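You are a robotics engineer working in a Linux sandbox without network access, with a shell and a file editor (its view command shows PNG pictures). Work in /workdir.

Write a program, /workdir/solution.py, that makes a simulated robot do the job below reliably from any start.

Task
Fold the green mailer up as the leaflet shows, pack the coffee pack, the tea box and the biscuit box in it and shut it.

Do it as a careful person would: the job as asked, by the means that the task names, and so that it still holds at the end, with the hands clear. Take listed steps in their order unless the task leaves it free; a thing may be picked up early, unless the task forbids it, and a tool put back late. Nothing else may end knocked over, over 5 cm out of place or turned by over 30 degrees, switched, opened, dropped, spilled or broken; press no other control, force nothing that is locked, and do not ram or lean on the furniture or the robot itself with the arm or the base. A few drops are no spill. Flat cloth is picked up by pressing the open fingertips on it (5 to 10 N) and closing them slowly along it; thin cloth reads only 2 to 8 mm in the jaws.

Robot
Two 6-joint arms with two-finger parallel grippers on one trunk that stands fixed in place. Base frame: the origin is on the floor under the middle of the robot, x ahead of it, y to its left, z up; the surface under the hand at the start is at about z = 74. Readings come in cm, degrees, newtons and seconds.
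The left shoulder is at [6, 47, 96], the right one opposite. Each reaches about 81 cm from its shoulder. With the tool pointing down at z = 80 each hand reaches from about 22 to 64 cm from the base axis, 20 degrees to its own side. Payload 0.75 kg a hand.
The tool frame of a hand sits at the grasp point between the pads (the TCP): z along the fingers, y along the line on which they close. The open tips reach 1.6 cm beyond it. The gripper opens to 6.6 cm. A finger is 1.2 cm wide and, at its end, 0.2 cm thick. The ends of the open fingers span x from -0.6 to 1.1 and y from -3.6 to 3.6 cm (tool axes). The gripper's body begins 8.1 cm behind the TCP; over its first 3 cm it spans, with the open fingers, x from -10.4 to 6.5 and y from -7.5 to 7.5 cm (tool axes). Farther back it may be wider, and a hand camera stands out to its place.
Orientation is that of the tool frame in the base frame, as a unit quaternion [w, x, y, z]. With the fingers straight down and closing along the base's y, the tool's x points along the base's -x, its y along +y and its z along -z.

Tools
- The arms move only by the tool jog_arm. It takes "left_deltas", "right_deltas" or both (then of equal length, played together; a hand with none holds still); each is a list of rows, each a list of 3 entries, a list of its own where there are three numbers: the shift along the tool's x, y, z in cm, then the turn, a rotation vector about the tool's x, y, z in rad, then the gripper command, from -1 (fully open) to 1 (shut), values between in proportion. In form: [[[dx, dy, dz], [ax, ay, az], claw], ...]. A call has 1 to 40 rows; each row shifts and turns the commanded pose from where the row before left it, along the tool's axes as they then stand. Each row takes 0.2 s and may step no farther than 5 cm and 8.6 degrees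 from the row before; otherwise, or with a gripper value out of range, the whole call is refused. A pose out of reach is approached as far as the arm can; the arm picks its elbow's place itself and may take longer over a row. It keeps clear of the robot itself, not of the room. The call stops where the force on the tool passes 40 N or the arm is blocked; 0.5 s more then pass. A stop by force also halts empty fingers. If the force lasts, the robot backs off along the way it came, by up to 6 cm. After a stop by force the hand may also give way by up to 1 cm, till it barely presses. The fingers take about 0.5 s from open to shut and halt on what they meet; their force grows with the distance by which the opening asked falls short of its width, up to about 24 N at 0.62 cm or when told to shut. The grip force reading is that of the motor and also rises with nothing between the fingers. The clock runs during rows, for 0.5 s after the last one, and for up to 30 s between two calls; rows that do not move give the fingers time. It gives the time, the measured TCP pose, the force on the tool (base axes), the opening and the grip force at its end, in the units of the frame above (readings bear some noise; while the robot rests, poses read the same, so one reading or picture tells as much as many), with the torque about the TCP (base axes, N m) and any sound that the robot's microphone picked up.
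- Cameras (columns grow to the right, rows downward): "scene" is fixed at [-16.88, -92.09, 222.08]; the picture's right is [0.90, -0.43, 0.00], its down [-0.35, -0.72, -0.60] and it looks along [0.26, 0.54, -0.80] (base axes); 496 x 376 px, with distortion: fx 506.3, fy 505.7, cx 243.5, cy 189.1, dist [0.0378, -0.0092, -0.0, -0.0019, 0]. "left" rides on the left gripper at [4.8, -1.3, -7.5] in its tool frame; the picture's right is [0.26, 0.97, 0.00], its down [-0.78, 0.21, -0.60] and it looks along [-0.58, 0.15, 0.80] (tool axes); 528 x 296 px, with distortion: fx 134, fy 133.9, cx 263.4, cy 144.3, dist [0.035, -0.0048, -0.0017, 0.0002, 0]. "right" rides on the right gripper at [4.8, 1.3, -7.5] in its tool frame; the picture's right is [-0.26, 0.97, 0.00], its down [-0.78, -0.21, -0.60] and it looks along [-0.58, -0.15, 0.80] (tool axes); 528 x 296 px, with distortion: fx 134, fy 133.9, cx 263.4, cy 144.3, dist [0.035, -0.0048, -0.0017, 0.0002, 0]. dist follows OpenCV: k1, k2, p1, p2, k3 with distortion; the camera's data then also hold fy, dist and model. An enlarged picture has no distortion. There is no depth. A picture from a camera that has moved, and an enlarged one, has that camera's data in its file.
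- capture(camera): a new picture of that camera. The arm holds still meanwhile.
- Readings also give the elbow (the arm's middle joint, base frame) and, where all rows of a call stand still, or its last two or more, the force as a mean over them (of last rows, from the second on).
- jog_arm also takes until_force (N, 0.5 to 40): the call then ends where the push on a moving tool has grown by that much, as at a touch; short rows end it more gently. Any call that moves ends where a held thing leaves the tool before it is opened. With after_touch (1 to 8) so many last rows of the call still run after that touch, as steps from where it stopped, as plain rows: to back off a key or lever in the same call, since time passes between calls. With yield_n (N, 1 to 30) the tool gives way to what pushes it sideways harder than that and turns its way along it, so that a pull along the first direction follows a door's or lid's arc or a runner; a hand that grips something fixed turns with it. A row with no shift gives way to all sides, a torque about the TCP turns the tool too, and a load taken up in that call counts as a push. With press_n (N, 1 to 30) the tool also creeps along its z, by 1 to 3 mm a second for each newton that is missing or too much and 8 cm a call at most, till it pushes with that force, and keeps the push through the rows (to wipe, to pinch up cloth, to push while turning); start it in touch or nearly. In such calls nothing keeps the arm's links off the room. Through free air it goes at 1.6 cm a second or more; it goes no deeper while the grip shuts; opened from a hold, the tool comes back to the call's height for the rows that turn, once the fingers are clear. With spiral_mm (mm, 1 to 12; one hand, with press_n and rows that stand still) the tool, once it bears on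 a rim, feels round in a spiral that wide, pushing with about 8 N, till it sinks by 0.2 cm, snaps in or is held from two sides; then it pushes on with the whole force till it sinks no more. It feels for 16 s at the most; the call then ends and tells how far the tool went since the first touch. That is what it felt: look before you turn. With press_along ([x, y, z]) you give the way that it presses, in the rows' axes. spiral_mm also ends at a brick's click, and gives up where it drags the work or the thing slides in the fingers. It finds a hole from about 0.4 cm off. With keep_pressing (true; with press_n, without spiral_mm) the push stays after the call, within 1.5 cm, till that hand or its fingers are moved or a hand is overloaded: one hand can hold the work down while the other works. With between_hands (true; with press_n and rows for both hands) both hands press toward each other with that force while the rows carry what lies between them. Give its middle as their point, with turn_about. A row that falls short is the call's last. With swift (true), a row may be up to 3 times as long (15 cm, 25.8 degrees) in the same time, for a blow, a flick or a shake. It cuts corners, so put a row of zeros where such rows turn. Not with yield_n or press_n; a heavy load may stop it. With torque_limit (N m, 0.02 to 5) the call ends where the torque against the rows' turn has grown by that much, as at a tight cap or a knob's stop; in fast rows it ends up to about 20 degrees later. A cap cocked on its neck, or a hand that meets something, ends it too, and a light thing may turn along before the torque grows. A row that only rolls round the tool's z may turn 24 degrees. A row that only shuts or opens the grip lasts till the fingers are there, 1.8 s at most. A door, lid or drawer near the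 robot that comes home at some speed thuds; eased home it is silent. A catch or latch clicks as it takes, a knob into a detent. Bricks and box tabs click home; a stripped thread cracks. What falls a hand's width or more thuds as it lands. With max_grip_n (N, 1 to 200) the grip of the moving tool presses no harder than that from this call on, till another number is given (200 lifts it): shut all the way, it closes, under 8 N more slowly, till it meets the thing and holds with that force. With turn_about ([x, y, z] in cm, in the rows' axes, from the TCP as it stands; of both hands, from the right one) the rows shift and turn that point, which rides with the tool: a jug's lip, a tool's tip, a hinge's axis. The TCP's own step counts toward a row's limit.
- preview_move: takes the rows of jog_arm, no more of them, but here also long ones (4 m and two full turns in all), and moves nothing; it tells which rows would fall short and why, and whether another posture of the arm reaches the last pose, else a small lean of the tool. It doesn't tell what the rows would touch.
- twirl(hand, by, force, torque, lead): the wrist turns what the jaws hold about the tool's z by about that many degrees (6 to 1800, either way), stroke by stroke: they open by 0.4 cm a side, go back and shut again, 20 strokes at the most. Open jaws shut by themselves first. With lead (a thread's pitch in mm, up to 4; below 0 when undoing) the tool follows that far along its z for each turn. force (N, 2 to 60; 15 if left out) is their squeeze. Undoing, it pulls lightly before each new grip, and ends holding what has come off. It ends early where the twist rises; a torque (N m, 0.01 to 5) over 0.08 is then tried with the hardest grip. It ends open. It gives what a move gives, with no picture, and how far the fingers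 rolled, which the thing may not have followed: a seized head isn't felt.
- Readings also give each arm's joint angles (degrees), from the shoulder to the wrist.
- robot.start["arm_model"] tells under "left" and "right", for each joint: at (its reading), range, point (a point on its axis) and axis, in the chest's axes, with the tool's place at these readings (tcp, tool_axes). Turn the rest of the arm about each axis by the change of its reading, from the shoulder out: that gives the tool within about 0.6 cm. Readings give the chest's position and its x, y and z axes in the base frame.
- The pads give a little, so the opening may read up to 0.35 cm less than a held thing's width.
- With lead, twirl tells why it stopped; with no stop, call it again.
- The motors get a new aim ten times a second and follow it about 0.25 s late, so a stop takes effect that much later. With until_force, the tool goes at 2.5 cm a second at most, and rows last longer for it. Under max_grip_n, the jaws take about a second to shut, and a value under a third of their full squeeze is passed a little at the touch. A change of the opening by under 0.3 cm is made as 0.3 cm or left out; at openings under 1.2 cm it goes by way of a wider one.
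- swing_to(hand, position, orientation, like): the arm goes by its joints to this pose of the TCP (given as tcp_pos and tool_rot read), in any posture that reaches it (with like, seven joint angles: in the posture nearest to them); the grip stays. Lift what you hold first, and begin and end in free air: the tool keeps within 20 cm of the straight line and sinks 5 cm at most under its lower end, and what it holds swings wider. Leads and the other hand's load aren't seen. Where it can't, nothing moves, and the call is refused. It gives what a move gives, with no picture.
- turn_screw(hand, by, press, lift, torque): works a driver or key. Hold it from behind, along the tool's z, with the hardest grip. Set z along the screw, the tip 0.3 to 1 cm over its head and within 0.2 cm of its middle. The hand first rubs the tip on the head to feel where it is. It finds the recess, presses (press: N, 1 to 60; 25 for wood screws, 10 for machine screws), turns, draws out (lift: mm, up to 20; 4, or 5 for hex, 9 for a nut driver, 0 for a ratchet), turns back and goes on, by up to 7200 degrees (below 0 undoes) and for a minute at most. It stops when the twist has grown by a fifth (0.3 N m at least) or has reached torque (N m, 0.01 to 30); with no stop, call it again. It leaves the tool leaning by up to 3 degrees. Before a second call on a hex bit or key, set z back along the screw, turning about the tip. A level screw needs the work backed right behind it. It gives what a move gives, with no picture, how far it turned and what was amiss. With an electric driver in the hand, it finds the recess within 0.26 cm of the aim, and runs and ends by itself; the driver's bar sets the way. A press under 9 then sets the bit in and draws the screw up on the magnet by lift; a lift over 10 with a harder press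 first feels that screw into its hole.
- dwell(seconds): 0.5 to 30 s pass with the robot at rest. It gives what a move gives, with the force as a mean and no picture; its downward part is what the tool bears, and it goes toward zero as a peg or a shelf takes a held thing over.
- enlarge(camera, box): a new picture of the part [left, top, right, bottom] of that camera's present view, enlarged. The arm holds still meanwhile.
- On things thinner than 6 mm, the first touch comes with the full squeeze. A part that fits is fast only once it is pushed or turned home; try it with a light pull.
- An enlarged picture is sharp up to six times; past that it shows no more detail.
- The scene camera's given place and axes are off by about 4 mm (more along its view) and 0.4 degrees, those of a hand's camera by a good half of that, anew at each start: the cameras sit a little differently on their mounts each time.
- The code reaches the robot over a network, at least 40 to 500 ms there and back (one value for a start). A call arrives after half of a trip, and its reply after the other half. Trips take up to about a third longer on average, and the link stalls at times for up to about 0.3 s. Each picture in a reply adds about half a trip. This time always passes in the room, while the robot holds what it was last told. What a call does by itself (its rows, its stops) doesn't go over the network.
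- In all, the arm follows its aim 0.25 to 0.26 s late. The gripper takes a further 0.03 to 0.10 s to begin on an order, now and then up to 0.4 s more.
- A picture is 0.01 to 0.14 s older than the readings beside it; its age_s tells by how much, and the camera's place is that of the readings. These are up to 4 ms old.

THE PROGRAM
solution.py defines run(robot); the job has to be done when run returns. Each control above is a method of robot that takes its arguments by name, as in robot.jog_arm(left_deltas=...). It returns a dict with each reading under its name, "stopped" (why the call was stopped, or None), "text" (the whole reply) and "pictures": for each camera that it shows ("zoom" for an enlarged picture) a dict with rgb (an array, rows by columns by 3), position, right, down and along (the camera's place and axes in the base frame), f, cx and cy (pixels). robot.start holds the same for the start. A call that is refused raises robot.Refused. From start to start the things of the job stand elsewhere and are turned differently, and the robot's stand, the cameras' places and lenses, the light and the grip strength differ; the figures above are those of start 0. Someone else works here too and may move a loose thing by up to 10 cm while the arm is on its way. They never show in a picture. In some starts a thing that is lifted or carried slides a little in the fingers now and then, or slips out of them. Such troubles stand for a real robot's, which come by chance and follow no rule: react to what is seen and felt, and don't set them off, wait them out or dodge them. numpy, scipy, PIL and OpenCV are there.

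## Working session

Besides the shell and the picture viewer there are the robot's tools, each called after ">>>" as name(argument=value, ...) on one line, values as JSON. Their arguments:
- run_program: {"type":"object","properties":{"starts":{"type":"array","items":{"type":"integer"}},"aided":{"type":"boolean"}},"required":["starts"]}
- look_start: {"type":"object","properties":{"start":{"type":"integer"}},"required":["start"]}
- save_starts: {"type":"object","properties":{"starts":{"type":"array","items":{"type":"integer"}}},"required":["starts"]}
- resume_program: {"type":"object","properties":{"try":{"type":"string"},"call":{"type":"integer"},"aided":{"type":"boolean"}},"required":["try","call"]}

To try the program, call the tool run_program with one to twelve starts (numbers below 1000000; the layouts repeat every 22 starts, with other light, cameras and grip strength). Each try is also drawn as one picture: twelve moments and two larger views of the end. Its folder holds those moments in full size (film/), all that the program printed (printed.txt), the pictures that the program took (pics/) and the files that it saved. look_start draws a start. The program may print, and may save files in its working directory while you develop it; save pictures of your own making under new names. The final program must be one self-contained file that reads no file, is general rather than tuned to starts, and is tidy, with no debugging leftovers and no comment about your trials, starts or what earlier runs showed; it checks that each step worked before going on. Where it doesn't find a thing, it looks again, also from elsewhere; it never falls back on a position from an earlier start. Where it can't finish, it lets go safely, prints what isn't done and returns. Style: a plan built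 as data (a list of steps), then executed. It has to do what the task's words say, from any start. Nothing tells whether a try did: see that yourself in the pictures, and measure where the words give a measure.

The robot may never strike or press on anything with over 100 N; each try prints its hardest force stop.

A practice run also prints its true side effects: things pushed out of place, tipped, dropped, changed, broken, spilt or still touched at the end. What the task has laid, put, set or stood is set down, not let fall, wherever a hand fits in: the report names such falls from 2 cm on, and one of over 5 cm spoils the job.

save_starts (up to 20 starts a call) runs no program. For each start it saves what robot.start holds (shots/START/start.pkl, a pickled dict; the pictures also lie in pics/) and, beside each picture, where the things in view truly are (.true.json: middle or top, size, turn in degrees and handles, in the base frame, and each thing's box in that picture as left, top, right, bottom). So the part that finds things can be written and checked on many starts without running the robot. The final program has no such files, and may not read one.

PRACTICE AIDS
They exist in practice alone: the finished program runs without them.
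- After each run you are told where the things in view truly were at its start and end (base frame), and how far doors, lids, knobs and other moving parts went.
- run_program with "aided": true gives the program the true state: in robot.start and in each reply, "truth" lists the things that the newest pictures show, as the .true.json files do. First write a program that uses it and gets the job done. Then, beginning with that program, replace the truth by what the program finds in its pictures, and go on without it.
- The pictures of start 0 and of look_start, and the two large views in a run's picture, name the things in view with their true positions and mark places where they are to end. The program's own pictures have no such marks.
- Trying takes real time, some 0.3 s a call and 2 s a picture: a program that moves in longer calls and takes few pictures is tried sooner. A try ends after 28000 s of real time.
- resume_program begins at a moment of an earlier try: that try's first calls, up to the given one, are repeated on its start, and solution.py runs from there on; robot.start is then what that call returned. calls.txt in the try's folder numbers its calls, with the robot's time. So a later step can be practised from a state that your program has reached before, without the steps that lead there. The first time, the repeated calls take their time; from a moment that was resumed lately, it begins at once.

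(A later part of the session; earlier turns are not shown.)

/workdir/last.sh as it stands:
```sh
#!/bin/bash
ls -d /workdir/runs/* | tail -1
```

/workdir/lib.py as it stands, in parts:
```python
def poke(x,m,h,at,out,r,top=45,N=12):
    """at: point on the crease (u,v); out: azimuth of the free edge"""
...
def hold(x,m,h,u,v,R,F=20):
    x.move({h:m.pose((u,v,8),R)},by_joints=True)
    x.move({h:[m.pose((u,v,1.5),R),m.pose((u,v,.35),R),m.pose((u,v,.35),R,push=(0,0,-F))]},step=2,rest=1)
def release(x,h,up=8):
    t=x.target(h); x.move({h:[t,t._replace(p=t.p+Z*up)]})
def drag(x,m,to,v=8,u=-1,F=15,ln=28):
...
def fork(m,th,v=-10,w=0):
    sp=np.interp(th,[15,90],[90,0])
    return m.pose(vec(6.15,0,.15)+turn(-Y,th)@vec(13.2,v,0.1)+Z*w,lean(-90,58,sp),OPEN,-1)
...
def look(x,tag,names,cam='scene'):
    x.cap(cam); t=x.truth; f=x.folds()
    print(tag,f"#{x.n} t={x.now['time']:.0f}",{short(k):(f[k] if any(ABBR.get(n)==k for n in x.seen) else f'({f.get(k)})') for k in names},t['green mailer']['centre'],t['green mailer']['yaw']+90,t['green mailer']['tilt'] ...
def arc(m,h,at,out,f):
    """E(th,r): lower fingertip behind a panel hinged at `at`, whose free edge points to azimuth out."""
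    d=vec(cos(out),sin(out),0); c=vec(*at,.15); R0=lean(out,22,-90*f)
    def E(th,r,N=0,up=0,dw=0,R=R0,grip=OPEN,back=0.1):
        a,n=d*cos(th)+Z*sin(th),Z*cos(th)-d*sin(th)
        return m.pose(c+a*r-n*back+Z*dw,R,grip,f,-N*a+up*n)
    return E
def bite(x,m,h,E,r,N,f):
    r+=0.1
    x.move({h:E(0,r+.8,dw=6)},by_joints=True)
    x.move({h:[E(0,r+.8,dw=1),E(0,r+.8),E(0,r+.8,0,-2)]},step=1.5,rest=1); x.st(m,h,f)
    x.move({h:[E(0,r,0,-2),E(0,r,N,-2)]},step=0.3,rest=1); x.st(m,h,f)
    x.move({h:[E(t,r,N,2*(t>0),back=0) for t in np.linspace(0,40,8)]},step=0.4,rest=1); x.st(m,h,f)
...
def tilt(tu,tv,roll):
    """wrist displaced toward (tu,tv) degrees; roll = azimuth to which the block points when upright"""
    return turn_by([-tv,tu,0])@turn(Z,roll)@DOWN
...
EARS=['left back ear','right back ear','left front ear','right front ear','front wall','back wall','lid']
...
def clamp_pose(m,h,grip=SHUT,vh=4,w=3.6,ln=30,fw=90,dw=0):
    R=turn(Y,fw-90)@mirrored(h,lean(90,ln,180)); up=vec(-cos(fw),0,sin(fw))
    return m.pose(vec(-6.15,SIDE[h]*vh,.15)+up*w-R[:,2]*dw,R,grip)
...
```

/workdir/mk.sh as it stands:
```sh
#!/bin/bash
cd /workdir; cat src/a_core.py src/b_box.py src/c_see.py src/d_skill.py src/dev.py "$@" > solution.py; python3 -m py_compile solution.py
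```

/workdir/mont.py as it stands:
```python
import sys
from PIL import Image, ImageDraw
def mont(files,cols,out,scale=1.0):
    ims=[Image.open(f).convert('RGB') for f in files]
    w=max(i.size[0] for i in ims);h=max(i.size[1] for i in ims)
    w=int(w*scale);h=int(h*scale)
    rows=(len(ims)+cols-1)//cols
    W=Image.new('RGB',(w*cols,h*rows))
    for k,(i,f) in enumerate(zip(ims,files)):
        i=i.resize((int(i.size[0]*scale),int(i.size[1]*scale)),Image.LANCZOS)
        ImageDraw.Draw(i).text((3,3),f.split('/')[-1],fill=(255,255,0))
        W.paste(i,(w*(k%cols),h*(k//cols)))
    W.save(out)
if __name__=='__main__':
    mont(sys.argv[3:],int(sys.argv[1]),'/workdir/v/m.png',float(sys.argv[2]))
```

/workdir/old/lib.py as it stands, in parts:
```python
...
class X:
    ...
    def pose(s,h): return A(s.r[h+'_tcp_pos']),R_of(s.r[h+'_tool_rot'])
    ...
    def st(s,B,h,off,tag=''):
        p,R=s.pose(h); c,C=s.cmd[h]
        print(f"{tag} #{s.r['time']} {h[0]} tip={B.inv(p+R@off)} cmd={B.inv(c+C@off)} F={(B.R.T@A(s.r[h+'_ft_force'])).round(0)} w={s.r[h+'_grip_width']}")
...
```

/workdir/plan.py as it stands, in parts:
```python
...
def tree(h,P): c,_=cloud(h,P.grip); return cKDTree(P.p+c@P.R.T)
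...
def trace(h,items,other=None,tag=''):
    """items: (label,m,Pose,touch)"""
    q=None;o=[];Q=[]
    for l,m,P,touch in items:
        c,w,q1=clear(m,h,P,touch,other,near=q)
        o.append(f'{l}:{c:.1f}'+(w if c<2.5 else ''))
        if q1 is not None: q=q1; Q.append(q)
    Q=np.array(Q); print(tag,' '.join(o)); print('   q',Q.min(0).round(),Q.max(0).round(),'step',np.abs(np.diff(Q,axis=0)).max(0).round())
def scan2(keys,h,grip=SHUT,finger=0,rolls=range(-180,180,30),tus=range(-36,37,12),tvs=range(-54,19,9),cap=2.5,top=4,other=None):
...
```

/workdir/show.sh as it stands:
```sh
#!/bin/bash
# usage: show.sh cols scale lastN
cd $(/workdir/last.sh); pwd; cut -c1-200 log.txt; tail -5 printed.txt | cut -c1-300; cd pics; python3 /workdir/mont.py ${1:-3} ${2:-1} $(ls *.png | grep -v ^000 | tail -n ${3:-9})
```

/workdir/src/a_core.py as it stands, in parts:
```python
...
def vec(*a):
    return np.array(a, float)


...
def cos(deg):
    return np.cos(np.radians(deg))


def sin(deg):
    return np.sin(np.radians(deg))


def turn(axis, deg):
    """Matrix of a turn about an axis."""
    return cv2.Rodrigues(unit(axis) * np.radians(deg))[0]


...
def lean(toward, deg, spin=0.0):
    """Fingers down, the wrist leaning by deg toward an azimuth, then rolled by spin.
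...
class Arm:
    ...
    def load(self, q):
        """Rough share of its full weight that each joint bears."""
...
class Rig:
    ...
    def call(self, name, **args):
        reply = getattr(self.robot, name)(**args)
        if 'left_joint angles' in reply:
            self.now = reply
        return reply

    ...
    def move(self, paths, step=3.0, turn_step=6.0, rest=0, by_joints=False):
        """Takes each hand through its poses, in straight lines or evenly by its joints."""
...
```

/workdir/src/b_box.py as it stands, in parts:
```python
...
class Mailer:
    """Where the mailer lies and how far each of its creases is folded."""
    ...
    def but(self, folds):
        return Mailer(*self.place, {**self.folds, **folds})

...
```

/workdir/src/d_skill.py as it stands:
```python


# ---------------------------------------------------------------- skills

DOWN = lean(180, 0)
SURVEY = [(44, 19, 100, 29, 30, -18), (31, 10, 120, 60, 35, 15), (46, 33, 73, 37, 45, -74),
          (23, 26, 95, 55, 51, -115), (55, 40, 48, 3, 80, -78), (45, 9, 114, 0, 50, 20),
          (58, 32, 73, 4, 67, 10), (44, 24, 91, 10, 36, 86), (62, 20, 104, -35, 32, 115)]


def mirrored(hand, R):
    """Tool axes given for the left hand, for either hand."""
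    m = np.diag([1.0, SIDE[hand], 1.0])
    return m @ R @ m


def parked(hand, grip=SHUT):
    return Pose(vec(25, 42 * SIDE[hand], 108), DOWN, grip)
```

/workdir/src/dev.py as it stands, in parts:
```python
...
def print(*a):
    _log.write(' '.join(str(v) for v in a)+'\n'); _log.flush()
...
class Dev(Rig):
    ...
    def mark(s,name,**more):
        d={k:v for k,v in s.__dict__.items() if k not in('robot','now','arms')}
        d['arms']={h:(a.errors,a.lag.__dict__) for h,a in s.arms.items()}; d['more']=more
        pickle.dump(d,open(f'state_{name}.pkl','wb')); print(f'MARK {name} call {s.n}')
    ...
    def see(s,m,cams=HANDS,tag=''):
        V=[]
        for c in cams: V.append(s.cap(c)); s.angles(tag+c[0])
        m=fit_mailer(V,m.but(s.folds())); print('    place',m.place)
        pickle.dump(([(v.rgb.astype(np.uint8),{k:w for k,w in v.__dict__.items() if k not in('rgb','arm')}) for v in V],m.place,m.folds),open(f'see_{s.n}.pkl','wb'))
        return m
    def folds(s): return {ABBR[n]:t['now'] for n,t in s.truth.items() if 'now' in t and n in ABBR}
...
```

```bash
cd /workdir && ./show.sh 4 0.8 9
```

```text
/workdir/runs/033_start5
gap 6.61 0.1
(12.5, 3.5),(8.5, 9) #212 t=461 {'LOW': 71.5, 'LWT': 22.9, 'LIW': 55.4, 'LFE': 87.8, 'LBE': 85.7, 'FW': 88.1, 'BW': 66.9, 'LID': '(-0.4)'} [41.8, -1.0, 74.3] -12.0 2
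gap 6.61 0.0
(10.7, 3.5),(6.7, 9) #214 t=463 {'LOW': 79.0, 'LWT': 23.1, 'LIW': 55.5, 'LFE': 88.5, 'LBE': 85.7, 'FW': 87.9, 'BW': 66.9, 'LID': '(-0.4)'} [41.8, -1.0, 74.3] -12.0 2
gap 5.59 0.0
(10.7, 3.5),(5.8, 6.6) #216 t=465 {'LOW': 87.2, 'LWT': 30.3, 'LIW': 70.1, 'LFE': 89.3, 'LBE': 88.3, 'FW': 87.7, 'BW': 66.8, 'LID': '(-0.4)'} [41.8, -1.0, 74.4] -12.0 2
gap 4.14 0.1
(10.7, 3.5),(6.3, 4.5) #219 t=469 {'LOW': 90.4, 'LWT': 23.1, 'LIW': 84.9, 'LFE': 90.0, 'LBE': 93.0, 'FW': 87.5, 'BW': 67.3, 'LID': '(-0.4)'} [41.9, -1.1, 74.4] -12.0 2
gap 3.31 14.2
(10.7, 3.3),(7.6, 3.3) #221 t=471 {'LOW': 90.4, 'LWT': 12.8, 'LIW': 101.7, 'LFE': 90.0, 'LBE': 91.1, 'FW': 87.5, 'BW': 67.6, 'LID': '(-0.4)'} [42.0, -1.2, 74.3] -13.0 1
gap 3.27 28.6
(10.7, 3.0),(8.5, 3.0) #223 t=473 {'LOW': 89.7, 'LWT': 10.3, 'LIW': 105.3, 'LFE': 89.6, 'LBE': 89.4, 'FW': 88.2, 'BW': 67.9, 'LID': '(-0.4)'} [42.0, -1.3, 74.4] -13.0 1
gap 3.19 27.0
(10.7, 3.0),(9.1, 3.0) #225 t=474 {'LOW': 89.7, 'LWT': 9.8, 'LIW': 105.9, 'LFE': 89.6, 'LBE': 89.4, 'FW': 88.5, 'BW': 68.1, 'LID': '(-0.4)'} [41.9, -1.2, 74.4] -13.0 1
gap 3.15 25.2
(10.2, 3.0),(9.8, 3.0) #227 t=476 {'LOW': 89.7, 'LWT': 9.8, 'LIW': 106.3, 'LFE': 89.6, 'LBE': 89.4, 'FW': 88.6, 'BW': 68.4, 'LID': '(-0.4)'} [41.9, -1.2, 74.4] -13.0 1
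MARK pinch call 227
open #229 t=478 {'LOW': 90.3, 'LWT': 16.7, 'LIW': 98.9, 'LFE': 89.8, 'LBE': 91.4, 'FW': 88.7, 'BW': 68.8, 'LID': '(-0.4)'} [42.0, -1.2, 74.4] -13.0 1
up #231 t=479 {'LOW': 51.5, 'LWT': '(21.0)', 'LIW': 61.6, 'LFE': 87.4, 'LBE': 85.7, 'FW': 89.1, 'BW': 68.9, 'LID': '(-0.4)'} [41.9, -1.1, 74.4] -12.0 1
```

View /workdir/v/m.png

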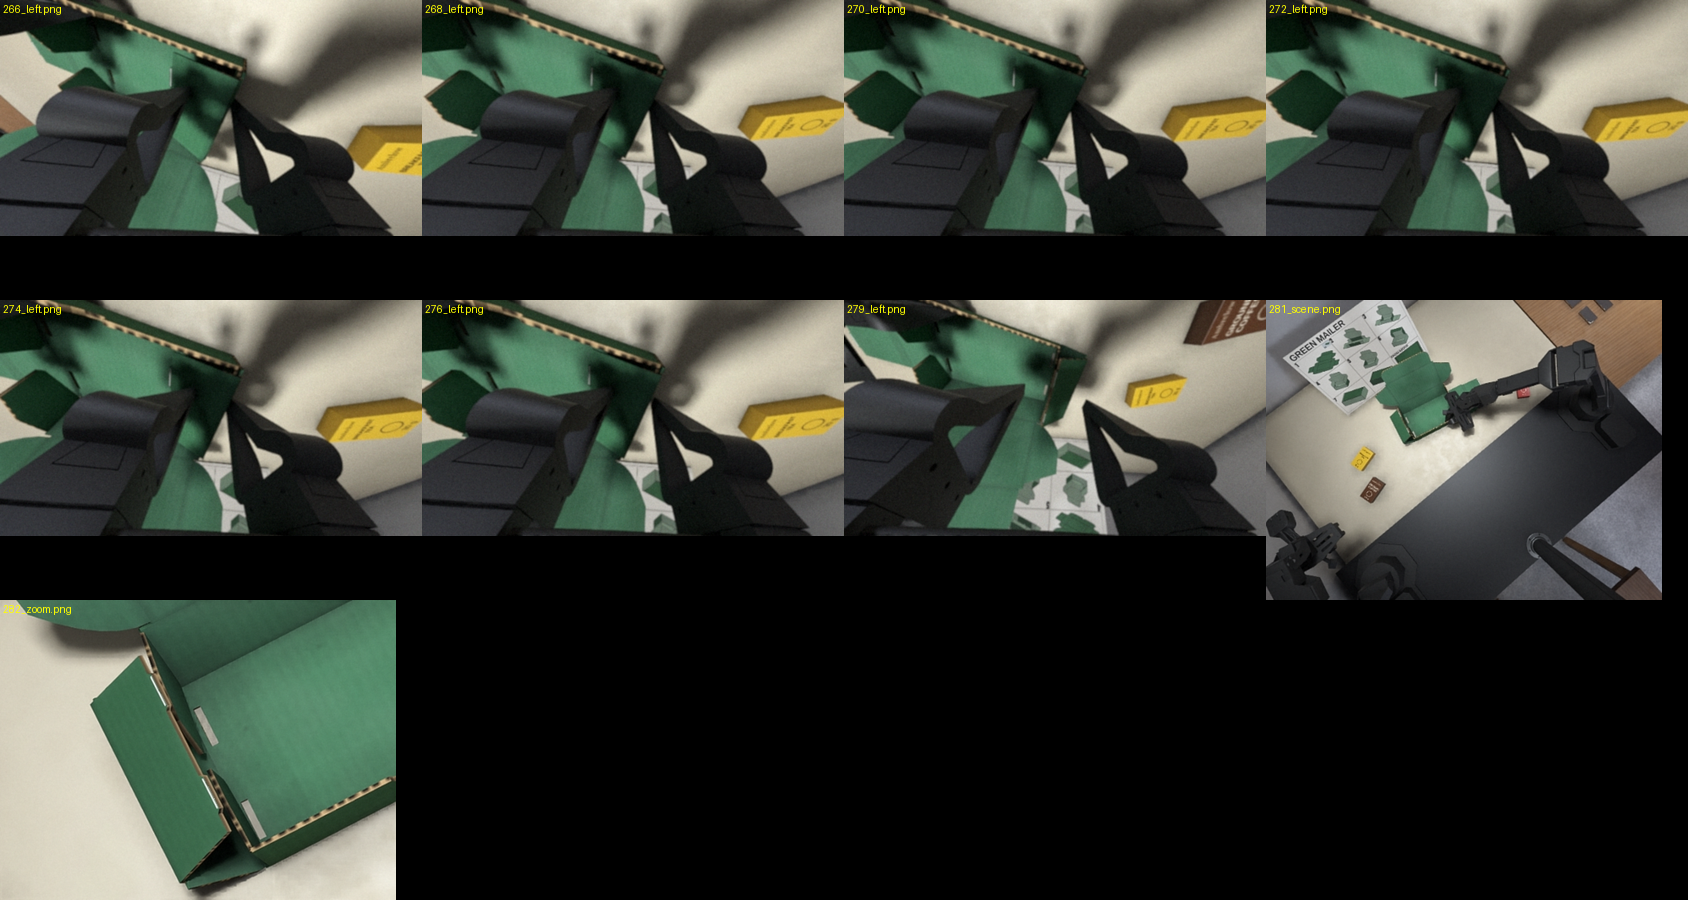

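```bash
cd /workdir && cat > t1.py <<'EOF'
exec(open('/workdir/plan.py').read())
def bwtip(th,r,v,back=0.3): return vec(6.15,0,.15)+turn(-Y,th)@vec(r,v,-back)
for X0 in (33,44):
  m=Mailer(X0,0,0,{'front wall':0 if X0<40 else 85,'right wing':18})
  keys=[(m.but({'back wall':th}),bwtip(th,r,v,b),('back wall','lid','right wing','right back ear')) for th,r,v,b in [(70,8,-8,1.5),(90,7,-8,.8),(110,5.8,-7,.4),(135,5.3,-5,.2),(150,5.3,-5,.2)]]
  print(X0); scan2(keys,'right',tus=range(-12,49,12),tvs=range(-54,10,9))
EOF
time python3 t1.py
```

```text
33
0.8 (36, -45, 150)2.3joint (36, -45, 150)2.6 (36, -36, 150)3.5 (36, -36, 150)3.3 (36, -36, 150)3.1
1.5 (36, -45, 150)2.3joint (36, -45, 150)2.6 (36, -36, 150)3.5 (36, -18, -180)2.5joint (36, -18, -180)2.5
2.0 (36, -45, 150)2.3joint (36, -45, 150)2.6 (36, -36, 150)3.5 (36, -27, 150)3.0 (36, -36, 120)3.2
3.2 (36, -45, 150)2.3joint (36, -45, 120)2.5d405-FLAP (36, -36, 120)3.5 (36, -27, 120)3.0 (36, -36, 90)3.2
44
63.5 (12, -54, 120)0.4rail-RW (12, -54, 150)1.7rail-RW (24, -54, 150)1.6joint (12, -45, 150)2.5rail-RW (12, -45, 150)3.1
64.7 (12, -54, 120)0.4rail-RW (12, -54, 150)1.7rail-RW (24, -54, 150)1.6joint (12, -45, 150)2.5rail-RW (12, -27, -180)2.5joint
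65.8 (12, -54, 120)0.4rail-RW (12, -54, 150)1.7rail-RW (24, -45, 150)1.6joint (12, -36, 150)2.9 (12, -36, 120)3.3
67.9 (12, -54, 120)0.4rail-RW (12, -54, 150)1.7rail-RW (24, -45, 150)1.6joint (12, -36, 120)2.8 (12, -36, 90)3.2
real	0m13.614s
user	0m13.494s
sys	0m0.216s
```

```bash
cd /workdir && cat e_bw.py; grep -n "def main" -A45 runs/026_start5/solution.py 2>/dev/null | tail -60; ls runs/026_start5
```

```text
def main(x):
    m=Mailer(*x.load('/workdir/runs/012_start5/state_drag.pkl')['m'])
    m=locate_flat([x.cap(h) for h in HANDS],m); print(m.place)
    H=lambda u,v,w:m.pose((u,v,w),lean(90,20))
    E=lambda v,w,ln=35:m.pose((19.8,v,w),lean(-90,ln,90),OPEN,-1)
    x.move({'left':H(19.8,5,6),'right':E(-15.3,6)},by_joints=True)
    x.move({'left':[H(19.8,5,1.5),H(19.8,5,-0.7)],'right':[E(-15.3,2),E(-15.3,1)]},step=1.5,rest=1); x.st(m,'left'); x.st(m,'right',-1)
    x.move({'right':E(-15.3,0)},step=0.5,rest=1); x.st(m,'right',-1)
    x.move({'right':E(-13.45,0)},step=0.3,rest=1); x.st(m,'right',-1)
    r=4.27
    for a,b in ((0,10),(10,25),(25,40),(40,55)):
        x.move({'right':[E(-9.18-r*cos(t),0.1+r*sin(t)) for t in np.linspace(a,b,4)[1:]]},rest=1); x.st(m,'right',-1); x.cap('right'); x.angles()
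    x.move({'right':[E(-9.18-7*cos(50),0.1+7*sin(50)),E(-17,4)]},rest=1); x.cap('right'); x.angles()
    x.move({'left':[H(19.8,5,3),H(0,5,3),H(0,5,1.5),H(0,5,-0.2)],'right':[E(-17,4,58),E(-16,2,58),E(-16,1,58),E(-16,0.35,58)]},rest=1); x.st(m,'left'); x.st(m,'right',-1)
    x.mark('wing',m=m.place)
    def F(th,v=-11.3):
        return m.pose(vec(6.15,0,.15)+turn(-Y,th)@(vec(19.8,v,0.35)-vec(6.15,0,.15)),lean(-90,58,90),OPEN,-1)
    x.move({'right':F(0)},step=1,rest=1); x.st(m,'right',-1); x.cap('right'); x.angles()
    for a,b in ((0,15),(15,40),(40,65)):
        x.move({'right':[F(t) for t in np.linspace(a,b,6)[1:]]},rest=1); x.st(m,'right',-1); x.cap('right'); x.angles()
    x.move({'right':[F(55),F(40),F(35,-18)]},rest=1); x.cap('right'); x.angles(); x.cap(); x.angles()
    x.mark('bw1',m=m.place)
737:def main(x):
738-    m=Mailer(*x.load('/workdir/runs/025_start5/state_bw.pkl')['m'],x.folds())
739-    resync(x); N=['front wall','left front ear','back wall']; look(x,'start',N,'left')
740-    m=drag(x,m,(44,-4,0),v=13.5,u=-1,F=8); m=x.see(m); look(x,'dragged',N,'left')
741-    x.mark('bw',m=m.place)
742-    hold(x,m,'left',1.5,13,lean(90,45)); x.st(m,'left')
743-    E=arc(m,'right',(-6.15,3.5),180,1)
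744-    bite(x,m,'right',E,6.3,8,1); look(x,'bite',N,'right')
745-    x.move({'right':[E(50,6.0,6,2),E(60,5.6,3,1),E(70,5.2,0,1),E(80,5),E(90,5)]},step=0.6,rest=1); look(x,'90',N,'right'); x.st(m,'right',1)
746-    x.move({'right':[E(t,5,back=.2) for t in (100,110,120,130,138)]},step=0.6,rest=1); look(x,'138',N,'right'); x.st(m,'right',1)
747-    x.call('dwell',seconds=15); look(x,'held',N)
748-    x.move({'right':[E(t,5) for t in (120,100,80,65)]+[E(65,5,dw=8)]}); look(x,'back',N,'right')
749-    release(x,'left',10); m=x.see(m)
750-    x.mark('fw',m=m.place)
calls.txt
film
film.png
log.txt
pics
printed.txt
rec.pkl
see_108.pkl
see_127.pkl
solution.py
state_bw.pkl
state_fw.pkl
```

```bash
cd /workdir && for r in 023 024 025; do echo == $r; sed -n '/^def main/,$p' runs/${r}_start5/solution.py | head -30; done
```

```text
== 023
def main(x):
    m=Mailer(*x.load('/workdir/runs/022_start5/state_bw5.pkl')['m'],x.folds())
    hold(x,m,'left',3,20,lean(90,40)); x.st(m,'left')
    F=lambda *a:flatpush(m,*a)
    x.move({'right':F(45,-20,3)},by_joints=True)
    x.move({'right':[F(45,-18),F(45)]},rest=1); x.st(m,'right')
    def go(a,b): x.move({'right':[F(t) for t in np.linspace(a,b,int(abs(a-b)/8)+2)[1:]]},rest=1)
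    N=['back wall','lid','right back ear']
    go(45,136); look(x,136,N); go(136,55); look(x,'back',N)
    for T in (10,20,60):
        go(55,136)
        for i in range(T//10): x.call('dwell',seconds=10)
        look(x,f'held {T}',N); go(136,55); look(x,'back',N)
    go(55,130)
    # press on the wall itself
    G=lambda th,w=0,push=0:m.pose(vec(6.15,0,.15)+turn(-Y,th)@vec(5,-5,-0.25)+Z*w,lean(-90,25,0),push=turn(-Y,th)@vec(0,0,push))
    x.move({'right':[G(130)]},rest=1); look(x,'wall',N)
    x.move({'right':[G(140),G(145,0,5)]},rest=1); look(x,'wall 5',N); x.st(m,'right')
    x.move({'right':[G(150,0,10)]},rest=1); look(x,'wall 10',N); x.st(m,'right')
    x.move({'right':[G(130),F(130)]}); go(130,55); look(x,'back',N)
== 024
def main(x):
    m=Mailer(*x.load('/workdir/runs/012_start5/state_drag.pkl')['m'])
    m=x.see(m)
    hold(x,m,'left',19.8,5,lean(90,20))
    poke(x,m,'right',(19.8,-9.18),-90,5.37)
    release(x,'left'); m=x.see(m)
    hold(x,m,'left',3,19.5,lean(90,40)); x.st(m,'left')
    F=lambda *a:fork(m,*a)
    x.move({'right':[F(0,-16,5),F(0,-16,1),F(0,-16)]},rest=1)
    x.move({'right':F(0)},step=1,rest=1); x.st(m,'right',-1)
    N=['back wall','lid','right wing']
    def go(a,b): x.move({'right':[F(t) for t in np.linspace(a,b,int(abs(a-b)/8)+2)[1:]]},rest=1)
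    for a,b in ((0,20),(20,50),(50,100),(100,135),(135,146)):
        go(a,b); look(x,b,N); x.st(m,'right',-1)
    x.call('dwell',seconds=15); look(x,'held',N)
    go(146,70); x.move({'right':[F(70,-19)]}); look(x,'back',N)
    release(x,'left',10); m=x.see(m)
    m=drag(x,m,(42,-4,0),v=13.5,u=-1,F=8); m=x.see(m)
    x.mark('bw',m=m.place)
    hold(x,m,'left',2.5,12.5,lean(90,45)); x.st(m,'left')
    E=arc(m,'right',(-6.15,4.5),180); N=['front wall','left front ear']
    bite(x,m,'right',E,6.3,8); look(x,'bite',N,'right')
    x.move({'right':[E(50,6.0,6,2),E(60,5.6,3,1),E(70,5.2,0,1),E(80,5),E(90,5)]},step=0.6,rest=1); look(x,'90',N,'right'); x.st(m,'right',-1)
    x.move({'right':[E(t,5,back=.2) for t in (100,110,120,130,138)]},step=0.6,rest=1); look(x,'138',N,'right'); x.st(m,'right',-1)
    x.call('dwell',seconds=15); look(x,'held',N)
    x.move({'right':[E(t,5) for t in (120,100,80,65)]+[E(65,5,dw=8)]}); look(x,'back',N,'right')
    release(x,'left',10); m=x.see(m)
    x.mark('fw',m=m.place)
== 025
def main(x):
    m=Mailer(*x.load('/workdir/runs/012_start5/state_drag.pkl')['m'])
    m=x.see(m)
    hold(x,m,'left',19.8,5,lean(90,20))
    poke(x,m,'right',(19.8,-9.18),-90,5.37)
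    release(x,'left'); m=x.see(m)
    hold(x,m,'left',-3.5,7,lean(90,33)); x.st(m,'left')
    F=lambda *a:fork(m,*a)
    x.move({'right':[F(0,-16,5),F(0,-16,1),F(0,-16)]},rest=1)
    x.move({'right':F(0)},step=1,rest=1); x.st(m,'right',-1)
    N=['back wall','lid','right wing']
    def go(a,b): x.move({'right':[F(t) for t in np.linspace(a,b,int(abs(a-b)/8)+2)[1:]]},rest=1)
    go(0,92); x.call('dwell',seconds=8); look(x,'92',N); go(92,40); look(x,'back',N)
    release(x,'left',10); hold(x,m,'left',3,19.5,lean(90,40)); x.st(m,'left')
    for a,b in ((40,70),(70,100),(100,135),(135,146)):
        go(a,b); look(x,b,N); x.st(m,'right',-1)
    x.call('dwell',seconds=15); look(x,'held',N)
    go(146,70); x.move({'right':[F(70,-19)]}); look(x,'back',N)
    release(x,'left',10); m=x.see(m)
    assert m.folds['back wall']>60
    m=drag(x,m,(42,-4,0),v=13.5,u=-1,F=8); m=x.see(m)
    x.mark('bw',m=m.place)
    hold(x,m,'left',2.5,12.5,lean(90,45)); x.st(m,'left')
    E=arc(m,'right',(-6.15,4.5),180); N=['front wall','left front ear']
    bite(x,m,'right',E,6.3,8); look(x,'bite',N,'right')
    x.move({'right':[E(50,6.0,6,2),E(60,5.6,3,1),E(70,5.2,0,1),E(80,5),E(90,5)]},step=0.6,rest=1); look(x,'90',N,'right'); x.st(m,'right',-1)
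    x.move({'right':[E(t,5,back=.2) for t in (100,110,120,130,138)]},step=0.6,rest=1); look(x,'138',N,'right'); x.st(m,'right',-1)
    x.call('dwell',seconds=15); look(x,'held',N)
    x.move({'right':[E(t,5) for t in (120,100,80,65)]+[E(65,5,dw=8)]}); look(x,'back',N,'right')
    release(x,'left',10); m=x.see(m)
```

```bash
cd /workdir && cat >> lib.py <<'EOF'
def bwtip(th,r,v,back=0.2): return vec(6.15,0,.15)+turn(-Y,th)@vec(r,v,-back)
def bwpress(m,th,F=0,dw=0,v=3,r=5.2): return m.pose(bwtip(th,r,v)+Z*dw,tilt(20,20,20),push=(0,0,-F))
def ups(x,m,F=30):
    hold(x,m,'left',19.8,5,lean(90,20))
    poke(x,m,'right',(19.8,-9.18),-90,5.37)
    release(x,'left'); m=x.see(m)
    hold(x,m,'left',-2.5,6,lean(90,30))
    K=lambda *a:fork(m,*a)
    x.move({'right':[K(0,-16,5),K(0,-16,1),K(0,-16)]},rest=1)
    x.move({'right':K(0)},step=1,rest=1)
    N=['back wall','lid','right wing','left back ear','right back ear']
    def go(a,b): x.move({'right':[K(t) for t in np.linspace(a,b,int(abs(a-b)/8)+2)[1:]]},rest=1)
    go(0,92); x.call('dwell',seconds=6); go(92,45)
    release(x,'left',10); hold(x,m,'left',3,19.5,lean(90,40))
    go(45,134); look(x,'134',N)
    release(x,'left',12)
    x.mark('fork134',m=m.place)
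    x.move({'left':bwpress(m,134,dw=8)},by_joints=True)
    x.move({'left':[bwpress(m,134,dw=1),bwpress(m,134)]},step=1.5,rest=1); x.st(m,'left'); look(x,'on',N)
    for th,f in ((140,10),(145,20),(148,F)):
        x.move({'left':bwpress(m,th,f),'right':K(th-8)},step=.5,rest=1); x.st(m,'left'); look(x,th,N)
    x.call('dwell',seconds=15); look(x,'held',N)
    x.move({'left':[bwpress(m,140),bwpress(m,134,dw=2),bwpress(m,134,dw=4,v=20)],'right':K(134)})
    hold(x,m,'left',3,19.5,lean(90,40))
    go(134,78); x.move({'right':[K(78,-19)]}); look(x,'back',N)
    release(x,'left',10); return x.see(m)
EOF
cat > t1.py <<'EOF'
exec(open('/workdir/plan.py').read())
m=Mailer(31,0,3,{'right wing':18})
O=tree('right',fork(m,134))
for R in ((20,20,20),(20,20,60),(10,25,90),(20,10,0),(24,27,0),(20,20,-30)):
  trace('left',[(th,m.but({'back wall':th}),m.pose(bwtip(th,5.2,3)+Z*dw,tilt(*R)),('back wall',)) for th,dw in ((125,8),(134,0),(140,0),(150,0))],O,R)
EOF
python3 t1.py
```

```text
(20, 20, 20) 125:5.3 134:1.1fing+-LID 140:1.2fing+-LID 150:1.3fing+-LID
   q [46. 36. 75. 30. 57. 50.] [47. 44. 82. 34. 69. 57.] step [ 1.  7.  4.  3. 10.  6.]
(20, 20, 60) 125:5.5 134:1.3fing+-LID 140:1.4fing+-LID 150:1.5fing+-LID
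   q [46. 36. 76. 30. 56. 90.] [47. 44. 82. 35. 69. 97.] step [ 1.  7.  4.  3. 10.  6.]
(10, 25, 90) 125:4.9 134:0.6fing+-LID 140:0.7fing+-LID 150:1.0fing+-LID
   q [ 48.  29.  88.  30.  40. 115.] [ 49.  38.  94.  37.  53. 125.] step [ 1.  8.  4.  6. 11.  8.]
(20, 10, 0) 125:5.3 134:1.2fing+-LID 140:1.3fing+-LID 150:1.4fing--LID
   q [48. 42. 64. 22. 67. 42.] [50. 48. 72. 24. 80. 46.] step [ 1.  6.  6.  1. 11.  4.]
(24, 27, 0) 125:5.3 134:1.0fing+-LID 140:1.2fing+-LID 150:1.4fing+-LID
   q [43. 36. 79. 40. 56. 20.] [44. 44. 85. 45. 67. 29.] step [1. 8. 4. 4. 9. 8.]
(20, 20, -30) 125:5.2 134:1.2fing--LID 140:1.2fing--LID 150:1.4fing--LID
   q [46. 37. 75. 30. 57.  0.] [47. 44. 82. 34. 69.  8.] step [ 1.  7.  5.  3. 10.  6.]
```

```bash
cd /workdir && cat >> lib.py <<'EOF'
def front(x,m,F=30):
    N=['front wall','left front ear','right front ear','back wall']
    hold(x,m,'left',1.5,13,lean(90,45),F=26)
    def E(th,r,*a,v=None,F=0,**k):
        P=arc(m,'right',(-6.15,np.interp(th,[50,110],[6,2.8])),180,1)(th,r,*a,grip=0,**k)
        return P._replace(push=P.push-F*Z)
    bite(x,m,'right',E,6.3,5,1); look(x,'bite',N,'right')
    x.move({'right':[E(45,5.6,0,1),E(55,5.2),E(70,5),E(80,5),E(90,5)]},step=0.6,rest=1); look(x,'90',N,'right')
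    x.move({'right':[E(t,5,back=.2) for t in (100,110,120,134)]},step=0.6,rest=1); look(x,'134',N,'right'); x.st(m,'right',1)
    for th,f in ((140,10),(145,20),(148,F)):
        x.move({'right':E(th,5,back=.2,F=f)},step=.5,rest=1); x.st(m,'right',1); look(x,th,N,'right')
    x.call('dwell',seconds=15); look(x,'held',N)
    x.move({'right':[E(t,5) for t in (138,120,100,78)]+[E(78,5,dw=8)]}); look(x,'back',N,'right')
    release(x,'left',10); return x.see(m)
EOF
cat > e.py <<'EOF'
def main(x):
    m=Mailer(*x.load('/workdir/runs/012_start5/state_drag.pkl')['m'])
    m=ups(x,x.see(m))
    assert m.folds['back wall']>60
    m=drag(x,m,(44.5,-3,0),v=13.5,u=-1,F=8); m=x.see(m)
    x.mark('bw',m=m.place)
    m=front(x,m)
    x.mark('fw',m=m.place); look(x,'end',EARS)
EOF
./mk.sh lib.py e.py
```

```text
(no output)
```

>>> resume_program(try="012_start5", call=53, aided=true)

```text
start 5: the program ran to its end; ended at 280 s after 76 calls; force stops 0; side effects: none; picture: runs/034_start5/film.png
truly, at the start (base frame, cm): green mailer middle [28.8, 5.4, 74.1], turned -80.0 degrees; coffee pack middle [33.4, 35.1, 75.6], turned -163.0 degrees; green mailer inside top [29.2, 5.5, 74.3], turned -80.0 degrees; tea box middle [45.6, 30.5, 75.5], turned -164.0 degrees; biscuit box middle [27.5, -37.1, 75.3], turned -123.0 degrees; green mailer right outer wall middle [31.1, -7.9, 74.1], turned to 0.0 degrees (shut 90.0, open 0.0); green mailer right back ear middle [40.0, -5.6, 74.1], turned to 0.0 degrees (shut 90.0, open 0.0); green mailer right wall top middle [31.7, -11.3, 74.1], turned to 0.0 degrees (shut 90.0, open 0.0); green mailer right inner wall middle [32.3, -14.7, 74.1], turned to 0.0 degrees (shut 90.0, open 0.0); green mailer right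 front ear middle [22.0, -8.7, 74.1], turned to -0.0 degrees (shut 90.0, open 0.0); green mailer back wall middle [38.0, 7.0, 74.1], turned to -0.0 degrees (shut 90.0, open 0.0); green mailer right lid wing middle [49.1, -2.8, 74.1], turned to 0.0 degrees (shut 90.0, open 0.0); green mailer front wall middle [19.7, 3.9, 74.1], turned to 0.0 degrees (shut 90.0, open 0.0); green mailer left back ear middle [35.7, 19.5, 74.1], turned to 0.0 degrees (shut 90.0, open 0.0); green mailer lid middle [47.0, 8.5, 74.1], turned to -0.0 degrees (shut 90.0, open 0.0); green mailer left inner wall middle [25.4, 25.5, 74.1], turned to 0.0 degrees (shut 90.0, open 0.0)
truly, at the end (base frame, cm): green mailer middle [42.5, -2.3, 74.2], turned -88.0 degrees; coffee pack middle [33.4, 35.1, 75.6], turned -163.0 degrees; green mailer inside top [42.9, -2.3, 74.3], turned -88.0 degrees; tea box middle [45.6, 30.5, 75.5], turned -164.0 degrees; biscuit box middle [27.5, -37.1, 75.3], turned -123.0 degrees; green mailer left lid wing middle [49.5, 9.5, 86.5], turned to 0.2 degrees (shut 90.0, open 0.0); green mailer left back ear middle [50.3, 10.1, 77.0], turned to -39.7 degrees (shut 90.0, open 0.0); green mailer left outer wall middle [42.1, 11.2, 74.2], turned to -0.0 degrees (shut 90.0, open 0.0); green mailer left wall top middle [42.0, 14.7, 74.2], turned to 0.7 degrees (shut 90.0, open 0.0); green mailer left inner wall middle [41.9, 18.1, 74.2], turned to 0.3 degrees (shut 90.0, open 0.0); green mailer lid middle [49.8, -2.1, 86.4], turned to 0.8 degrees (shut 90.0, open 0.0); green mailer front wall middle [33.3, -2.6, 74.2], turned to 0.4 degrees (shut 90.0, open 0.0); green mailer left front ear middle [33.0, 10.1, 74.2], turned to 0.3 degrees (shut 90.0, open 0.0); green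 mailer tuck flap middle [50.6, -2.0, 95.1], turned to -0.5 degrees (shut 90.0, open 0.0); green mailer back wall middle [49.0, -2.1, 77.3], turned to 84.2 degrees (shut 90.0, open 0.0); green mailer right lid wing middle [49.4, -13.5, 86.6], turned to 19.7 degrees (shut 90.0, open 0.0)
truly, parts that move: green mailer right outer wall turns from 90 (shut) to 0 (open) degrees: 0 at the start, 0 to 0.2 on the way, 0 at the end; green mailer right back ear turns from 90 (shut) to 0 (open) degrees: 0 at the start, -71.9 to 0 on the way, -39.7 at the end; green mailer right wall top turns from 90 (shut) to 0 (open) degrees: 0 at the start, 0 to 0.7 on the way, 0.7 at the end; green mailer right inner wall turns from 90 (shut) to 0 (open) degrees: 0 at the start, 0 to 0 on the way, 0 at the end; green mailer right front ear turns from 90 (shut) to 0 (open) degrees: -0 at the start, -0 to 0.1 on the way, 0.1 at the end; green mailer back wall turns from 90 (shut) to 0 (open) degrees: -0 at the start, -0 to 160.3 on the way, 84.2 at the end; green mailer right lid wing turns from 90 (shut) to 0 (open) degrees: 0 at the start, 0 to 46.3 on the way, 19.7 at the end; green mailer front wall turns from 90 (shut) to 0 (open) degrees: 0 at the start, 0 to 0.4 on the way, 0.4 at the end
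```

```bash
cd /workdir && ./show.sh 4 0.8 1
```

```text
/workdir/runs/034_start5
    l  M=[30.5, -2.2] 6
    r  M=[30.5, -2.2] 6
    place [30.73 -2.43  5.33]
 #59 r tip=[ 19.64 -15.6   -0.07] goal=[ 19.8  -15.45   0.05] F=[-6. -2.  4.] w=6.57
 #60 r tip=[ 19.62 -14.68  -0.08] goal=[ 19.8  -14.65   0.05] F=[ -8. -14.   4.] w=6.61
 #61 r tip=[ 19.64 -12.93   3.82] goal=[ 19.8  -13.05   4.02] F=[ 1. -8. -0.] w=6.61
    l  M=[30.5, -2.0] 6 RW=19
    r  M=[30.5, -2.0] 6
    place [30.72 -2.53  5.93]
134 #77 t=170 {'BW': '(45.7)', 'LID': 5.1, 'RW': 25.3, 'LBE': 0.1, 'RBE': 0.0} [30.4, -2.1, 74.2] 5.0 0
MARK fork134 call 78
 #80 l tip=[2.63 3.12 4.23] goal=[2.68 3.   4.03] F=[1. 0. 3.] w=0.0
on #81 t=179 {'BW': 133.5, 'LID': 1.6, 'RW': 21.1, 'LBE': 0.0, 'RBE': 0.0} [30.3, -2.2, 74.1] 5.0 0
 #82 l tip=[2.49 3.16 3.61] goal=[2.3  3.   3.65] F=[ 4. -4. 11.] w=0.0
140 #83 t=181 {'BW': 138.4, 'LID': 1.3, 'RW': 21.0, 'LBE': -3.8, 'RBE': -3.8} [30.3, -2.2, 74.1] 5.0 0
 #84 l tip=[2.23 3.25 3.18] goal=[2.01 3.   3.3 ] F=[ 3. -1. 16.] w=0.0
145 #85 t=183 {'BW': 143.5, 'LID': 1.3, 'RW': 21.0, 'LBE': -13.2, 'RBE': -13.2} [30.3, -2.1, 74.1] 5.0 0
 #86 l tip=[2.   3.23 2.88] goal=[1.85 3.   3.08] F=[ 5. -7. 21.] w=0.0
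148 #87 t=184 {'BW': 147.4, 'LID': 1.3, 'RW': 21.0, 'LBE': -23.4, 'RBE': -23.4} [30.2, -2.1, 74.1] 5.0 0
held #89 t=200 {'BW': 160.3, 'LID': -10.5, 'RW': 21.0, 'LBE': -71.9, 'RBE': -71.9} [30.1, -1.9, 74.1] 5.0 0
back #95 t=216 {'BW': '(94.6)', 'LID': '(1.1)', 'RW': 15.7, 'LBE': -39.7, 'RBE': -39.7} [29.5, -2.1, 74.2] 5.0 0
    l  M=[29.5, -2.1] 5 RW=16 LBE=-40 RBE=-40
    r  M=[29.5, -2.1] 5
    place [29.91 -2.41  4.42]
 #100 l tip=[-1.02 13.83  0.42] goal=[-1.   13.5   0.35] F=[-2.  6. 17.] w=0.0
 #100 r tip=[ -0.97 -13.64   0.49] goal=[ -1.   -13.5    0.35] F=[ 1.  1. 13.] w=0.0
 #101 l tip=[-1.39 13.64  0.38] goal=[-1.   13.5   0.35] F=[-11.   4.  12.] w=0.0
 #101 r tip=[ -1.52 -13.29   0.5 ] goal=[ -1.   -13.5    0.35] F=[-11.  -3.  15.] w=0.0
    l  M=[42.5, -2.3] 2
    r  M=[42.5, -2.3] 2
    place [42.78 -2.66  1.42]
MARK bw call 104
 #108 r tip=[-13.3    5.68  -0.16] goal=[-13.35   6.     0.05] F=[-1. -1.  5.] w=3.31
 #109 r tip=[-12.35   5.62  -0.15] goal=[-12.55   6.     0.05] F=[-8. -6.  2.] w=3.38
 #110 r tip=[-10.13   5.4    4.15] goal=[-11.05   6.     4.26] F=[-1. -1. -4.] w=3.31
bite #111 t=246 {'FW': 0.4, 'LFE': 0.3, 'RFE': 0.1, 'BW': 84.2} [42.6, -2.3, 74.1] 2.0 0
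90 #113 t=249 {'FW': 0.4, 'LFE': 0.3, 'RFE': 0.1, 'BW': 84.2} [42.6, -2.3, 74.1] 2.0 0
134 #115 t=252 {'FW': 0.4, 'LFE': 0.3, 'RFE': '(0.1)', 'BW': 84.2} [42.6, -2.3, 74.1] 2.0 0
 #115 r tip=[-2.78  2.69  4.  ] goal=[-2.82  2.8   3.89] F=[-7. -9.  1.] w=3.31
 #116 r tip=[-2.87  2.16  2.12] goal=[-2.45  2.8   3.52] F=[-4. -5.  0.] w=3.31
140 #117 t=253 {'FW': 0.4, 'LFE': 0.3, 'RFE': 0.1, 'BW': 84.2} [42.6, -2.3, 74.1] 2.0 0
 #118 r tip=[-3.03  1.61  0.4 ] goal=[-2.17  2.8   3.18] F=[-3. -4.  2.] w=3.31
145 #119 t=255 {'FW': 0.4, 'LFE': 0.3, 'RFE': 0.1, 'BW': 84.2} [42.6, -2.3, 74.1] 2.0 0
 #120 r tip=[-3.08  1.54  0.12] goal=[-2.02  2.8   2.97] F=[ 1.  4. 15.] w=3.19
148 #121 t=257 {'FW': 0.4, 'LFE': 0.3, 'RFE': 0.1, 'BW': 84.2} [42.6, -2.3, 74.1] 2.0 0
held #123 t=272 {'FW': 0.4, 'LFE': 0.3, 'RFE': 0.1, 'BW': 84.2} [42.6, -2.3, 74.1] 2.0 0
back #125 t=276 {'FW': 0.4, 'LFE': 0.3, 'RFE': '(0.1)', 'BW': 84.2} [42.6, -2.3, 74.1] 2.0 0
    l  M=[42.5, -2.3] 2 BW=84 RW=20
    r  M=[42.5, -2.3] 2
    place [42.85 -2.78  1.84]
MARK fw call 128
end #129 t=279 {'LBE': -39.7, 'RBE': '(-39.7)', 'LFE': 0.3, 'RFE': '(0.1)', 'FW': 0.4, 'BW': 84.2, 'LID': 0.8} [42.5, -2.3, 74.2] 2.0 0
```

```bash
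cd /workdir && cat > t1.py <<'EOF'
exec(open('/workdir/plan.py').read())
m=Mailer(31,0,3,{'right wing':18})
O=tree('right',fork(m,134))
for R in ((30,30,20),(34,36,-20),(36,40,30),(36,30,30)):
  trace('left',[(th,m.but({'back wall':th,'left back ear':-40 if th<130 else 0}),m.pose(bwtip(th,5.2,3,b)+Z*dw,tilt(*R)),('back wall',)) for th,dw,b in ((134,8,0),(134,0,.2),(160,0,.2),(120,0,.3),(105,0,.5),(92,0,1))],O,R)
for yaw in (-12,0):
  m=Mailer(42,0,yaw,{'front wall':90,'back wall':86,'right wing':18})
  O=tree('right',clamp_pose(m,'right'))
  def tip(phi,r=4.6,hh=3.2,gap=.9):
    a=86; up,inw=vec(cos(a),0,sin(a)),vec(-sin(a),0,cos(a)); e,n=Y*cos(phi)+inw*sin(phi),inw*cos(phi)-Y*sin(phi)
    return vec(6.15,10,.15)+up*hh+e*r-n*gap
  keys=[(m.but({'left back ear':max(p,-42)}),tip(p),('left back ear',)) for p in (-60,-20,30,90,125,152)]
  scan2(keys,'left',tus=range(-48,25,12),tvs=range(0,55,9),other=O)
EOF
time python3 t1.py
```

```text
(30, 30, 20) 134:5.9 134:1.2fing+-LID 160:1.4fing+-LID 120:0.9fing+-LID 105:0.6fing+-LID 92:0.6cam-LID
   q [38. 38. 69. 46. 61. 35.] [43. 51. 83. 51. 71. 45.] step [2. 9. 5. 3. 6. 8.]
(34, 36, -20) 134:5.7 134:1.0fing+-LID 160:1.4fing--LID 120:0.9fing+-LID 105:0.8fing+-LID 92:0.2cam-LID
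   q [ 36.  40.  70.  53.  63. -12.] [40. 53. 84. 58. 72. -2.] step [2. 9. 5. 3. 5. 8.]
(36, 40, 30) 134:5.6 134:0.9d405-table 160:-1.0d405-table 120:1.0fing+-LID 105:0.7fing+-LID 92:0.8fing+-LID
   q [35. 40. 71. 57. 65. 32.] [39. 53. 85. 63. 73. 44.] step [ 2. 10.  5.  3.  4.  8.]
(36, 30, 30) 134:5.2 134:1.3fing+-LID 160:0.8d405-table 120:1.2fing+-LID 105:0.9fing+-LID 92:0.9fing+-LID
   q [37. 42. 63. 47. 68. 46.] [41. 55. 78. 52. 78. 55.] step [2. 9. 6. 2. 6. 7.]
17.8 (-12, 54, -60)1.8fing--LW (-12, 54, -30)2.9 (-12, 45, -30)2.9 (-24, 27, -60)2.7 (-24, 18, -120)2.5rail-LID (-24, 9, -150)2.0cam-LW
18.6 (-12, 54, -60)1.8fing--LW (-12, 54, -60)2.7 (-12, 45, -90)2.7 (-12, 18, -150)2.5rail-LID (-24, 9, -180)2.6 (-36, 9, 150)2.2d405-LFE
21.0 (-12, 54, -60)1.8fing--LW (-12, 54, -60)2.7 (-24, 27, -90)2.1fing+-LW (-24, 18, -120)2.3fing--FW (-24, 9, -150)2.3fing--FW (-36, 9, -180)2.2rail-other
25.3 (-12, 54, -60)1.8fing--LW (-12, 54, -60)2.7 (-12, 45, -90)2.7 (-12, 18, -150)2.5rail-LID (-24, 9, -180)2.6 (-36, 9, 120)1.7rail-FW
18.9 (12, 45, -90)2.0joint (12, 45, -90)2.4fing--LW (24, 54, -90)2.4d405-LW (-12, 18, -150)2.5rail-LID (-24, 9, -180)2.6 (-36, 9, 150)2.2d405-LFE
19.4 (12, 45, -90)2.0joint (12, 45, -90)2.4fing--LW (24, 54, -90)2.4d405-LW (-12, 18, -150)2.5rail-LID (-24, 9, -180)2.6 (-24, 0, -150)2.2cam-LW
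20.5 (12, 45, -90)2.0joint (12, 45, -90)2.4fing--LW (24, 54, -90)2.4d405-LW (-12, 18, -150)2.5rail-LID (-24, 9, -180)2.6 (-36, 9, -180)2.2rail-other
22.8 (-24, 54, -30)1.4rail-LW (-24, 54, -30)2.7 (-12, 54, -30)3.4 (-12, 54, 0)2.6 (-12, 54, 0)2.0d405-LW (-24, 45, 30)1.9rail-LFE
real	0m31.992s
user	0m31.726s
sys	0m0.349s
```

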